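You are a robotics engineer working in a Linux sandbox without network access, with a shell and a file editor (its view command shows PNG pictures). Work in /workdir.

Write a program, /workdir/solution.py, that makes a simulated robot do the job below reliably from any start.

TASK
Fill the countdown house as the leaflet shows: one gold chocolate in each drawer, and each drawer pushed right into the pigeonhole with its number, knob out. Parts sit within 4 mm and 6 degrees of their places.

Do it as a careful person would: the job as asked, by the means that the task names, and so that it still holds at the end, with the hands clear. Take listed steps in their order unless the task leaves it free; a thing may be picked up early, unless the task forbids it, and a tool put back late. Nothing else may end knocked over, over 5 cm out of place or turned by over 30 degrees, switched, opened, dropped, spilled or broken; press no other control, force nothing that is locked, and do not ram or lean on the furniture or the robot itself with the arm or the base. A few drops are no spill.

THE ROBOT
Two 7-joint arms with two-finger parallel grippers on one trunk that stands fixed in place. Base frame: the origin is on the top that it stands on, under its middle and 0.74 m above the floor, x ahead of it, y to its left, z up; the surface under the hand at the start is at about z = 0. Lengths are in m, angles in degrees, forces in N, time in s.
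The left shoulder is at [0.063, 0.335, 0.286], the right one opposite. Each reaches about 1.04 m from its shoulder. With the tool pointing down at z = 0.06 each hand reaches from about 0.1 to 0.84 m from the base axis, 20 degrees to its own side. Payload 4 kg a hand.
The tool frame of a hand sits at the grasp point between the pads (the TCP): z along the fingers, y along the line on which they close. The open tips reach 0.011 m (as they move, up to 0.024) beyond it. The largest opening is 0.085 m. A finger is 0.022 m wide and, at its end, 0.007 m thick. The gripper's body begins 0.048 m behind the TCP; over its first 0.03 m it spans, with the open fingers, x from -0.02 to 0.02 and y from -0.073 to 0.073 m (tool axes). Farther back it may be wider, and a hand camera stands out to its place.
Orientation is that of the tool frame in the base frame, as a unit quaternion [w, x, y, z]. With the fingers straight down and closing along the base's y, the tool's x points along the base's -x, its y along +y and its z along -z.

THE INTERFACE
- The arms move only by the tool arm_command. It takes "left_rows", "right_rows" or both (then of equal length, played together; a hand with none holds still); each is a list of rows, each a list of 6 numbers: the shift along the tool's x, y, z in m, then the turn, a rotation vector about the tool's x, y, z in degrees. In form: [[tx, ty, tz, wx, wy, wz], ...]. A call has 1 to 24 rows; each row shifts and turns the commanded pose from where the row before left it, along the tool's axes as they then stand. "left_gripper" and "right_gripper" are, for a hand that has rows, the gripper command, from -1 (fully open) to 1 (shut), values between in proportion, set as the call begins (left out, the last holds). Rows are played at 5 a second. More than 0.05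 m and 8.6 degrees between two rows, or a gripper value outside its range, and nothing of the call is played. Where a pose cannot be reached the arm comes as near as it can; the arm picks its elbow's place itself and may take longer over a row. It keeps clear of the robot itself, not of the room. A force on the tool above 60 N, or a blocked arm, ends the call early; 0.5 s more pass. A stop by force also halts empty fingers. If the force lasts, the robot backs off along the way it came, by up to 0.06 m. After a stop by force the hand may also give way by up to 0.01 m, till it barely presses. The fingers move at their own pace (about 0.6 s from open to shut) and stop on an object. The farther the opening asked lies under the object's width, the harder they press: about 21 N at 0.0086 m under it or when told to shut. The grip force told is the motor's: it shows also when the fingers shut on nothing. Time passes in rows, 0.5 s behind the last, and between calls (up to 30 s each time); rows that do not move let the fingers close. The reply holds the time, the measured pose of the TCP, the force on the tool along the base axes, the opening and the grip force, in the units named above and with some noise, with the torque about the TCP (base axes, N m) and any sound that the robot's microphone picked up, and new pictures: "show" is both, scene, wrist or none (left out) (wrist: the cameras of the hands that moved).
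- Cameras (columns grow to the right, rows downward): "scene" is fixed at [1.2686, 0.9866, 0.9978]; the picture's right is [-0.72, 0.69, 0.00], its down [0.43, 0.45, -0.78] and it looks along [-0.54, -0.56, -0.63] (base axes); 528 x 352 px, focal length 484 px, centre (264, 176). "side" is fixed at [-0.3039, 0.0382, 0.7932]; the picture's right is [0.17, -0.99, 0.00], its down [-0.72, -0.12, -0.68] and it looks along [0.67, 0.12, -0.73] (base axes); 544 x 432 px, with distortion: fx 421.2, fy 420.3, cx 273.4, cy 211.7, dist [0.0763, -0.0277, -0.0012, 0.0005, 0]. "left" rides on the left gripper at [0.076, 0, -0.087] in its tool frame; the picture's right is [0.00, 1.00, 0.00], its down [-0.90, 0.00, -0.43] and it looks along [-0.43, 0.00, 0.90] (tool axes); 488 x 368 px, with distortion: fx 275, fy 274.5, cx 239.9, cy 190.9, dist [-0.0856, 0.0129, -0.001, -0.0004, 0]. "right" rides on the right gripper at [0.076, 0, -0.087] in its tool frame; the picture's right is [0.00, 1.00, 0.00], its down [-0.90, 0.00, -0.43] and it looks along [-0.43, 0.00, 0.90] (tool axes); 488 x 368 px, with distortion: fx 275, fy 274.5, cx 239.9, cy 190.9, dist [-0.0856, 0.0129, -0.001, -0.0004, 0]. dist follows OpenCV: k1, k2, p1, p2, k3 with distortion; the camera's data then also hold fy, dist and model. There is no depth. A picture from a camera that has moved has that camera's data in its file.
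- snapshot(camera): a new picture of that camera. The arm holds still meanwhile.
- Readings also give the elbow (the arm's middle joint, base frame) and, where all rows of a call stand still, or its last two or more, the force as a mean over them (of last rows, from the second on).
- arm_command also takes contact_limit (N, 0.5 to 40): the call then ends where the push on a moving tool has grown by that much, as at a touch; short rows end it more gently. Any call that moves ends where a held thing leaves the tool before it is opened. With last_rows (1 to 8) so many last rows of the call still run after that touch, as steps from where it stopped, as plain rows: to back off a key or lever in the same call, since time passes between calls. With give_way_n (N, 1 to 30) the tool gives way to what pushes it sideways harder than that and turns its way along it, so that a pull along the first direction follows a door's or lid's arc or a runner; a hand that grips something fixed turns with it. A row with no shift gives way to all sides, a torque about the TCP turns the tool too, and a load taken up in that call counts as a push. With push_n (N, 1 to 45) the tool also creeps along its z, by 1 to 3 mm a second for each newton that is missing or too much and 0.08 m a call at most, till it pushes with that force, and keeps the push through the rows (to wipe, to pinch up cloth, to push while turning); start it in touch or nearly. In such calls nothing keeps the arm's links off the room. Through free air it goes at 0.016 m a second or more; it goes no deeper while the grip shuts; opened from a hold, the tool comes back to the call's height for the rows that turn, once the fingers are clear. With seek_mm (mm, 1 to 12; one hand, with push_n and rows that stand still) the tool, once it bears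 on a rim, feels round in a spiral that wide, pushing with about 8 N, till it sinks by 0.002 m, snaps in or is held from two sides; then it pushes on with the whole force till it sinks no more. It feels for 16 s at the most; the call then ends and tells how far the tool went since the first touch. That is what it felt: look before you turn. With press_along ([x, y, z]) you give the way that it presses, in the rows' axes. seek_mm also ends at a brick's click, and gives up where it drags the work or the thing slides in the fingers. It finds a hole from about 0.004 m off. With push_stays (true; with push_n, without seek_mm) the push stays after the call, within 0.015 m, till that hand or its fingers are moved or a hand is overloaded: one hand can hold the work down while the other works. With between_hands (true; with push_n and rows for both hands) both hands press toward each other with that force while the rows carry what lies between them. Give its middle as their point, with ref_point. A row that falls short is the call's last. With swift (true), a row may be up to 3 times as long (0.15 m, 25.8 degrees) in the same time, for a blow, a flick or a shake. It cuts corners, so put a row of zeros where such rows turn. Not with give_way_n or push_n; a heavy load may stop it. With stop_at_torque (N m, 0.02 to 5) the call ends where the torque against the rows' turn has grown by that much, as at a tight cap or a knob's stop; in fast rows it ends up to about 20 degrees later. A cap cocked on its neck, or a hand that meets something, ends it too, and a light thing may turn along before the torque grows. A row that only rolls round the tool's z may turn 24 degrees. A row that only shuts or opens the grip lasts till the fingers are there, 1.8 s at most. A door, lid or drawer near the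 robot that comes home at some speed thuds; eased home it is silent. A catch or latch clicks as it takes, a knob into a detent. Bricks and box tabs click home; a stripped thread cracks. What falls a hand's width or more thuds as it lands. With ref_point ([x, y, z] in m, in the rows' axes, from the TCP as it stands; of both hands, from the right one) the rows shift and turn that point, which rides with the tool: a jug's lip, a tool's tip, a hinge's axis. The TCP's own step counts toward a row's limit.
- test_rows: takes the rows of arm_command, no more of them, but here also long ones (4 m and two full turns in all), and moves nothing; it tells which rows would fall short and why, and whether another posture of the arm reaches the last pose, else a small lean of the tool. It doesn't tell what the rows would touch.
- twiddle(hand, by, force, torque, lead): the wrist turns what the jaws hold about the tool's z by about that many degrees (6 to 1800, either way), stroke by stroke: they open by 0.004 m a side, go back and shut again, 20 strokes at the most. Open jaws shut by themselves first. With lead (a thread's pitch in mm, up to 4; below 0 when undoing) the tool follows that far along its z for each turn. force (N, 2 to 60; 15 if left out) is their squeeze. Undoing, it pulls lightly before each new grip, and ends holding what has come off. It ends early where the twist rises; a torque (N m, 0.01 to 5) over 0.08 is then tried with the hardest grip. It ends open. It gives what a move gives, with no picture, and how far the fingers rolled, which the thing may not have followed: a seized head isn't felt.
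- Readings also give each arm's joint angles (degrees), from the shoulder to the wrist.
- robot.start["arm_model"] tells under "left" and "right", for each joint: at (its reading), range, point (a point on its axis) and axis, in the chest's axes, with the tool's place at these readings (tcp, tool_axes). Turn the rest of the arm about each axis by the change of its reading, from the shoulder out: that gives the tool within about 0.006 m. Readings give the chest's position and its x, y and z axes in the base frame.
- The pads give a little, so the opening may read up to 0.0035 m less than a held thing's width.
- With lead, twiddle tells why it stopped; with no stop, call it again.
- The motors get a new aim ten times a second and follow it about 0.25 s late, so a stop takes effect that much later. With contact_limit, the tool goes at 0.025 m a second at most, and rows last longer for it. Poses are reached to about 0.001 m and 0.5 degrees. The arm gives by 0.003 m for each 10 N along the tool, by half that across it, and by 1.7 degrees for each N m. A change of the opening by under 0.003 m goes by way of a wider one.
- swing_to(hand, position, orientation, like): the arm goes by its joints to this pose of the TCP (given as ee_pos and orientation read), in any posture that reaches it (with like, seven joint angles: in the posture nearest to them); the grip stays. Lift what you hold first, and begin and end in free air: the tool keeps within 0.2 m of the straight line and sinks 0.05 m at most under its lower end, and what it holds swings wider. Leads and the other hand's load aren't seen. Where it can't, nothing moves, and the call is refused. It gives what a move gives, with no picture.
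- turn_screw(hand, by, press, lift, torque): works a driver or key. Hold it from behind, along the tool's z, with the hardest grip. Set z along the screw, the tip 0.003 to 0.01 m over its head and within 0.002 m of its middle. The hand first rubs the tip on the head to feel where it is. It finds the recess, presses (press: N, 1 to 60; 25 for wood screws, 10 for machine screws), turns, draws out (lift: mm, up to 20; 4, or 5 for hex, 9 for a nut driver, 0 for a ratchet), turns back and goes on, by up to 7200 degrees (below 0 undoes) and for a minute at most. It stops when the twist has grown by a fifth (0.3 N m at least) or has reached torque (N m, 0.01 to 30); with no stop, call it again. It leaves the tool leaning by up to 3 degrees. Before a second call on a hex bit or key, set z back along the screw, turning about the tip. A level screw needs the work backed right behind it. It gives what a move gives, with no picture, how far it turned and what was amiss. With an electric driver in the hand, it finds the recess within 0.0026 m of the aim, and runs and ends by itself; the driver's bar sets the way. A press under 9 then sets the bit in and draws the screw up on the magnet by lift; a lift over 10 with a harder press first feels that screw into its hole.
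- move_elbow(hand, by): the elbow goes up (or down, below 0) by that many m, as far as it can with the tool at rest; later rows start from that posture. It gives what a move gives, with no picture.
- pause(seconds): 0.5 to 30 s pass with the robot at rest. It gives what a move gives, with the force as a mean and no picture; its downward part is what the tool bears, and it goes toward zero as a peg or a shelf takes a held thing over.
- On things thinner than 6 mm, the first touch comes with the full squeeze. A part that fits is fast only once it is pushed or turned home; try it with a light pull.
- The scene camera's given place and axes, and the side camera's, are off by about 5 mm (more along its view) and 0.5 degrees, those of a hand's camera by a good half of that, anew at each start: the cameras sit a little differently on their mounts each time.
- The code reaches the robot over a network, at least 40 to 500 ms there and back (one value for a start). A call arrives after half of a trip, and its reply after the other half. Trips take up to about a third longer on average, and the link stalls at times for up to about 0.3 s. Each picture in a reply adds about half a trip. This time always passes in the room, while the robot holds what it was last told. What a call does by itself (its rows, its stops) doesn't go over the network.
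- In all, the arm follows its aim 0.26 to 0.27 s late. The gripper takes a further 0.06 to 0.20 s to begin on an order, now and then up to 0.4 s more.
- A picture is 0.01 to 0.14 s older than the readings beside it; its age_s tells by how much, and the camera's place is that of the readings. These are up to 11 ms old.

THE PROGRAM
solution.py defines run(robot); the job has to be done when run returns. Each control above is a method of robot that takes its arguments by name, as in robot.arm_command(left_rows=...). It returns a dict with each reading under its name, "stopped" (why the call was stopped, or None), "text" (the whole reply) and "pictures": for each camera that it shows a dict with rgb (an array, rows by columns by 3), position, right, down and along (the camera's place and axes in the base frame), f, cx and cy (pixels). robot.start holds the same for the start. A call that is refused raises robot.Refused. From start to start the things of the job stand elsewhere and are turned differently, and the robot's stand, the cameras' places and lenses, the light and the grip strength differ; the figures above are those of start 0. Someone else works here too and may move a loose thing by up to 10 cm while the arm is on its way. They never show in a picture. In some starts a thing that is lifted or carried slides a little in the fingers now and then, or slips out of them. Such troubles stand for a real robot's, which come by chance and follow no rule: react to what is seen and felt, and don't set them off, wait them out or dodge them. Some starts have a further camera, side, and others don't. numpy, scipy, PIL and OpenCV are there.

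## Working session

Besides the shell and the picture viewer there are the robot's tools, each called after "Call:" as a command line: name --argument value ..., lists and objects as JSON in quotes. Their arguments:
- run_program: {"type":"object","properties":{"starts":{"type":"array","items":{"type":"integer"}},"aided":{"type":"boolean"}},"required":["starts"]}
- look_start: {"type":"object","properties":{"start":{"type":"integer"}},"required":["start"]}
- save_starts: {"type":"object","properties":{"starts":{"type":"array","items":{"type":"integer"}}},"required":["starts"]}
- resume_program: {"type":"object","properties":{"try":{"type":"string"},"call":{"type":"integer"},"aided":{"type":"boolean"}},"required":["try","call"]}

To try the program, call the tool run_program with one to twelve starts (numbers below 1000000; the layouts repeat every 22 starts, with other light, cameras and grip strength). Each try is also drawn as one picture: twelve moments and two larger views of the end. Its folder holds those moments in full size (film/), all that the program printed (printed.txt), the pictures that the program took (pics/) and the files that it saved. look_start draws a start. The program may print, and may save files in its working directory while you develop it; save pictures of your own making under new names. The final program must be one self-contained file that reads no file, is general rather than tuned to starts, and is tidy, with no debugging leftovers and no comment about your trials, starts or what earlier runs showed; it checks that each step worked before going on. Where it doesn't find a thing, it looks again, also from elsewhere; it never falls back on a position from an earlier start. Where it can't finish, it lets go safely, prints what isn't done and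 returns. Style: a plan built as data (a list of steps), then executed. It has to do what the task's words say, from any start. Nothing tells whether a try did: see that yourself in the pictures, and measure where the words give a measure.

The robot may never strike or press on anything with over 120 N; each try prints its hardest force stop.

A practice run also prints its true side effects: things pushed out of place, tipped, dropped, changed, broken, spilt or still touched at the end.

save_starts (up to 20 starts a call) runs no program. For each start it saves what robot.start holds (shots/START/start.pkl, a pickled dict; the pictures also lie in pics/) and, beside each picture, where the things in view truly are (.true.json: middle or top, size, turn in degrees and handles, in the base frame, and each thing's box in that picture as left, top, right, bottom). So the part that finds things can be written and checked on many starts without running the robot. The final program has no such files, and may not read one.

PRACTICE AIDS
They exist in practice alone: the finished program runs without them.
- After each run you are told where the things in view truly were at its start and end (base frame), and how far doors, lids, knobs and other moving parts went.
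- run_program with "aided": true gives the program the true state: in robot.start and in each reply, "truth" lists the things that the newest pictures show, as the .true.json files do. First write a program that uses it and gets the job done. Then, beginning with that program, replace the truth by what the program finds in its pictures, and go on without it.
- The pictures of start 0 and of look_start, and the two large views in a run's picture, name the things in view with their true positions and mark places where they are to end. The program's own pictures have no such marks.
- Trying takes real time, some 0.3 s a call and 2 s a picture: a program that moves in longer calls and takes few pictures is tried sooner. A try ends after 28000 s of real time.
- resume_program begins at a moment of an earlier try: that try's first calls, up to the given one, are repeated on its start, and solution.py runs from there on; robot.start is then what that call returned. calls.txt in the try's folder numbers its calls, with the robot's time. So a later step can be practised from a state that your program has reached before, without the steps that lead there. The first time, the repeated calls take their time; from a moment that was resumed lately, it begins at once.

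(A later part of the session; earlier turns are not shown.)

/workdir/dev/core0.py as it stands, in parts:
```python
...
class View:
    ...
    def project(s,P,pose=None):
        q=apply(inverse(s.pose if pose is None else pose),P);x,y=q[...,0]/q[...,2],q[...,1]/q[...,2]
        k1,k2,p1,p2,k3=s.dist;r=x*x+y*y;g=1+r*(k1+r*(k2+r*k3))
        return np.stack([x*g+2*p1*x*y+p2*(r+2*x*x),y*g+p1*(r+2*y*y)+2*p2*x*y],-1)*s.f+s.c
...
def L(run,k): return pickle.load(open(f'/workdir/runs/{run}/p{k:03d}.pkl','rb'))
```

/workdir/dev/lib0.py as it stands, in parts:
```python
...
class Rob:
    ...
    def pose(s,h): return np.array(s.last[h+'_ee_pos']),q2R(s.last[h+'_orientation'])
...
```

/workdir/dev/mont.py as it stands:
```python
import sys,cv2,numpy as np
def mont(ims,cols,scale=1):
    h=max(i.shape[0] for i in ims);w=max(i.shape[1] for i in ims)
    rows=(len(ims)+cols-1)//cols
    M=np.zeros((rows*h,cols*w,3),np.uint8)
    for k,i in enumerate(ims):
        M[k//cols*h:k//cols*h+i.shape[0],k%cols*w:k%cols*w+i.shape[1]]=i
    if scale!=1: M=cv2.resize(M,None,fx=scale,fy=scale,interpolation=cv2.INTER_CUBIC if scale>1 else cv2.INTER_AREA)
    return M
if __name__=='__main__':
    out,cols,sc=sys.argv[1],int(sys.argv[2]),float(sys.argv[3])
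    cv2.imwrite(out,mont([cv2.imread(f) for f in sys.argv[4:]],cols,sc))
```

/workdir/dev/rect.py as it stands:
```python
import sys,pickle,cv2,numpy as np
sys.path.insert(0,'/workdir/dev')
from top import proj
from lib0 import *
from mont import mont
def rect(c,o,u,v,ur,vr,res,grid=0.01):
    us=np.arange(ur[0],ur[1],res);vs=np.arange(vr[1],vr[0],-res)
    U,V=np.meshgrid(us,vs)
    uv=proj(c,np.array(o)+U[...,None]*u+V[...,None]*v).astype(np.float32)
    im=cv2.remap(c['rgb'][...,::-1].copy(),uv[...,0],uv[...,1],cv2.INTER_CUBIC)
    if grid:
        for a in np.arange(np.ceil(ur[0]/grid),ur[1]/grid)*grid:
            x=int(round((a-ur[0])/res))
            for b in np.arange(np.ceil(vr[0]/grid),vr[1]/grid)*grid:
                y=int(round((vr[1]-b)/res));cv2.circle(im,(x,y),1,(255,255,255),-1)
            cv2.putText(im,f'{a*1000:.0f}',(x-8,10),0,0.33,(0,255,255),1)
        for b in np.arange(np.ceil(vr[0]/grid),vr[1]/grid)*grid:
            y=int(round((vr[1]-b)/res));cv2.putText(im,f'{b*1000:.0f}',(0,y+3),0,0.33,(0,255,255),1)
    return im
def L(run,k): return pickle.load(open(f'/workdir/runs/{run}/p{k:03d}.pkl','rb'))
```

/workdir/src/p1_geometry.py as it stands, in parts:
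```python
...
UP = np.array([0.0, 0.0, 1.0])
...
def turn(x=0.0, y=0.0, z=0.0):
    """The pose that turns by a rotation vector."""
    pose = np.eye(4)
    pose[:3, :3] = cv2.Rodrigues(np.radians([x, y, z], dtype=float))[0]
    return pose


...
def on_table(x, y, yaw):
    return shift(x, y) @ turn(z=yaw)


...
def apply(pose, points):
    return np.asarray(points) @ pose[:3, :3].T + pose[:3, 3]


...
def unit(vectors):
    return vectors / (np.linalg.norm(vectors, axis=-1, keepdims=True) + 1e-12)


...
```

View /workdir/dev/a.png

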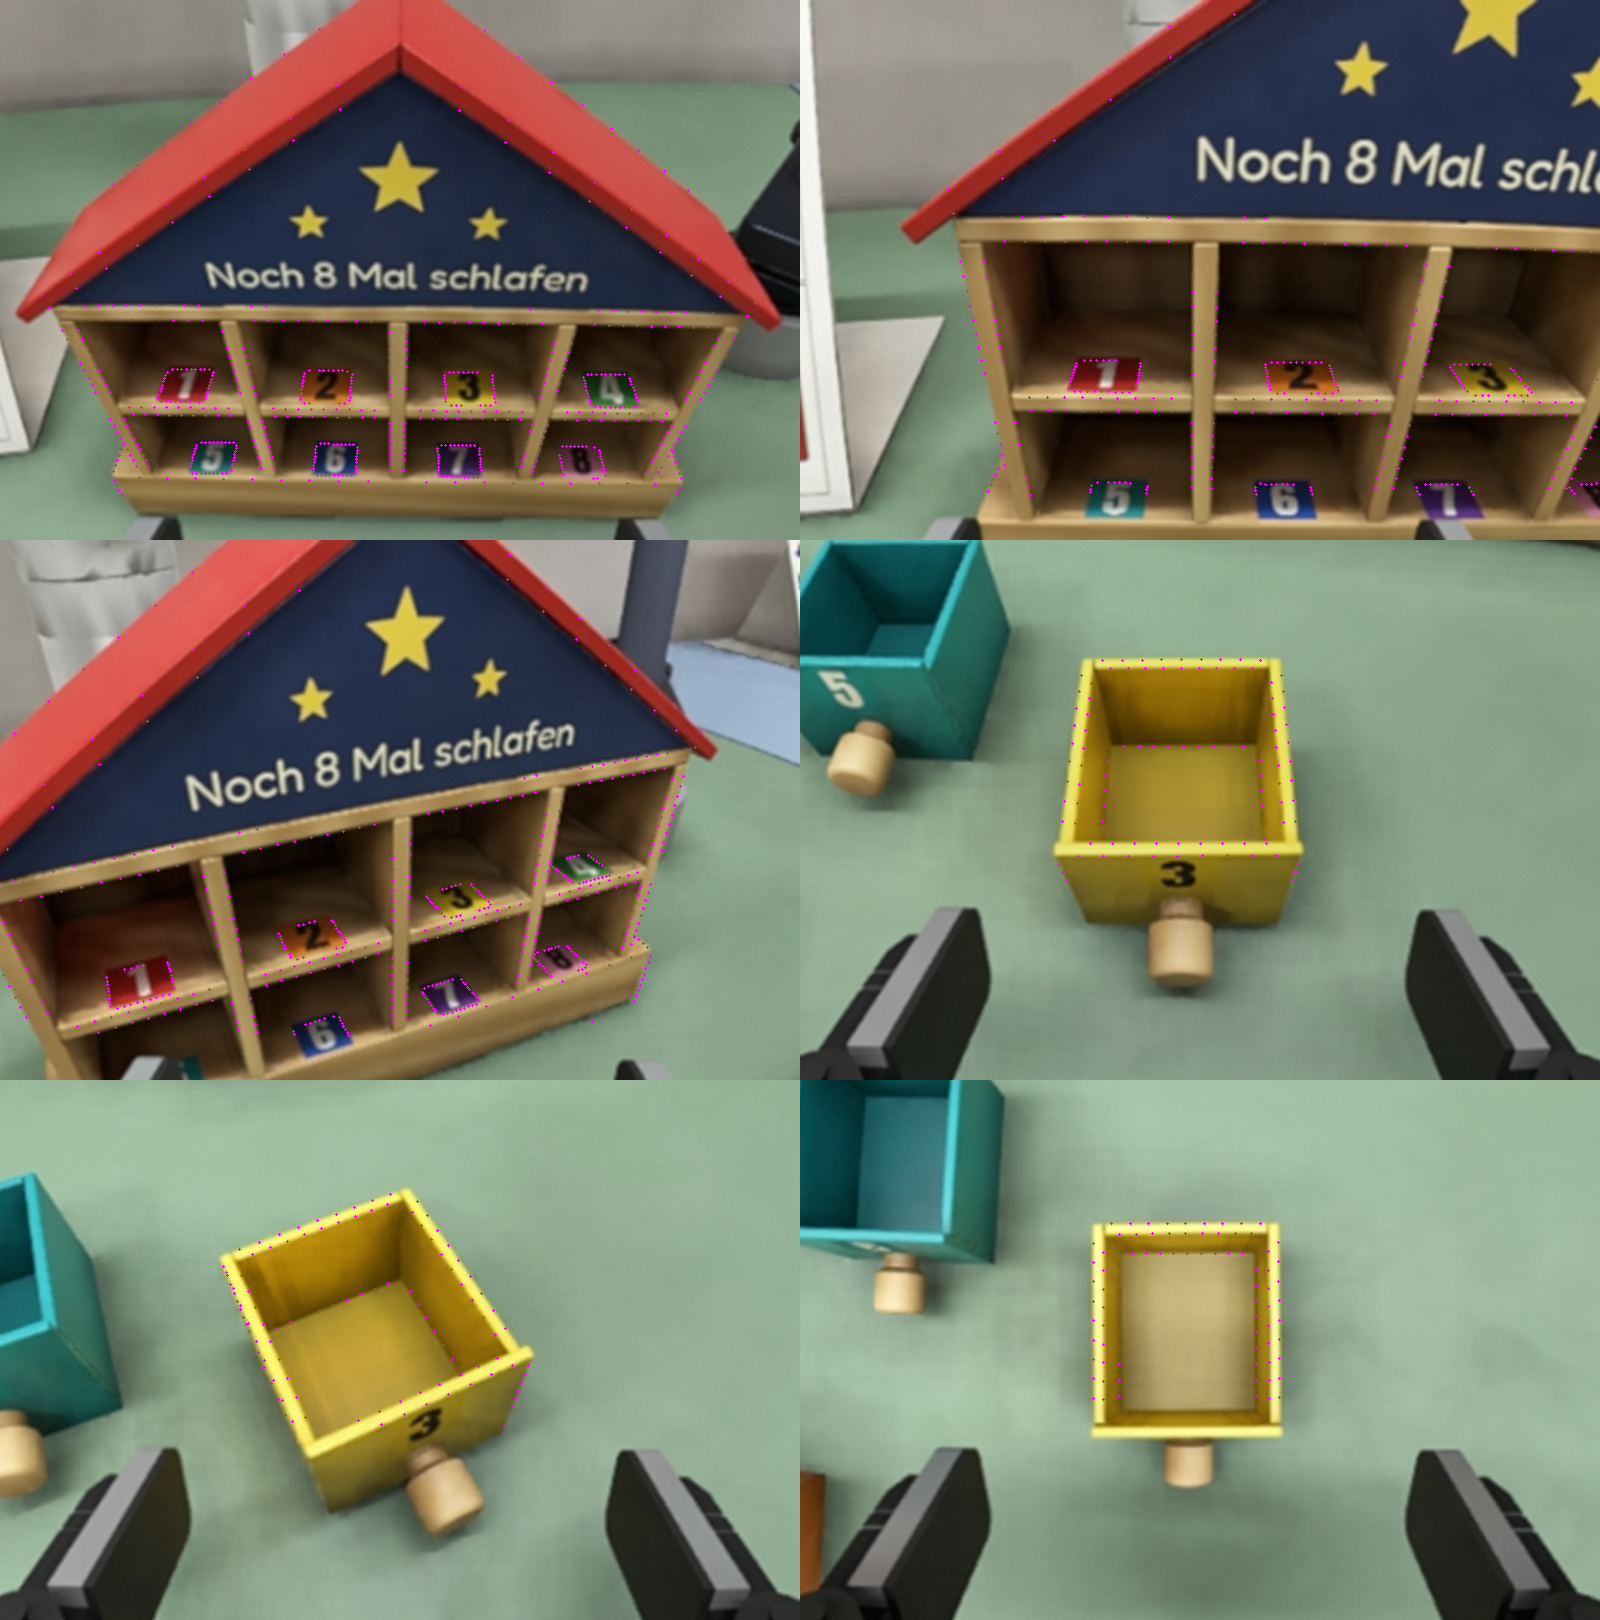

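```bash
cd /workdir/dev; cat > dims2.py <<'E'
exec(open('/workdir/dev/core0.py').read())
from mont import mont
np.set_printoptions(suppress=True,linewidth=170,precision=3)
st=pickle.load(open('../shots/0/start.pkl','rb'));v=View(st['pictures']['scene'])
uv=np.array([[192,515],[598,337],[342,823],[708,607],[245,712]])/3-.33
def c(x):
    T=on_table(*x[:3]);F=T@turn(x=-x[5])
    return np.r_[apply(F,[[-x[3]/2,0,x[4]],[x[3]/2,0,x[4]],[-x[3]/2,0,0],[x[3]/2,0,0]]),apply(T,[[-x[3]/2,x[6],0]])]
r=least_squares(lambda x:(v.project(c(x))-uv).ravel(),[.75,.12,180,.45,.3,20,.15]);print('leaflet',r.x,r.fun)
# pole, from two of its axis points
def ray(v,u): return v.pose[:3,:3]@np.r_[(np.array(u)-v.c)/v.f,1]
for u in([328,95],[349,2]):
    d=ray(v,u);print('pole',v.pose[:3,3]-d*v.pose[1,3]/d[1])
import rect
ims=[]
C=np.array([0.246,0.1855,0]);ux=unit(np.array([.316-.222,.136-.268,0]));uy=np.cross(UP,ux)
for k,z in((18,0.008),(19,0.008)):
    p=L('003_start1',k);ims.append(rect.rect(p,C+UP*z,ux,uy,(-.14,.14),(-.09,.09),0.00035))
p=L('003_start1',10);ims.append(cv2.resize(p['rgb'][250:330,400:488,::-1],None,fx=6,fy=6,interpolation=cv2.INTER_CUBIC))
p=L('003_start1',19);ims.append(cv2.resize(p['rgb'][150:280,190:420,::-1],None,fx=3.4,fy=3.4,interpolation=cv2.INTER_CUBIC))
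cv2.imwrite('a.png',mont(ims,2))
E
python3 dims2.py
```

```text
leaflet [  0.773   0.118 178.983   0.417   0.297  30.493   0.184] [-0.33   0.25   0.169 -0.168  0.145  0.007 -0.212  0.096  0.254 -0.22 ]
pole [-0.003 -0.     0.104]
pole [-0.069  0.     0.433]
```

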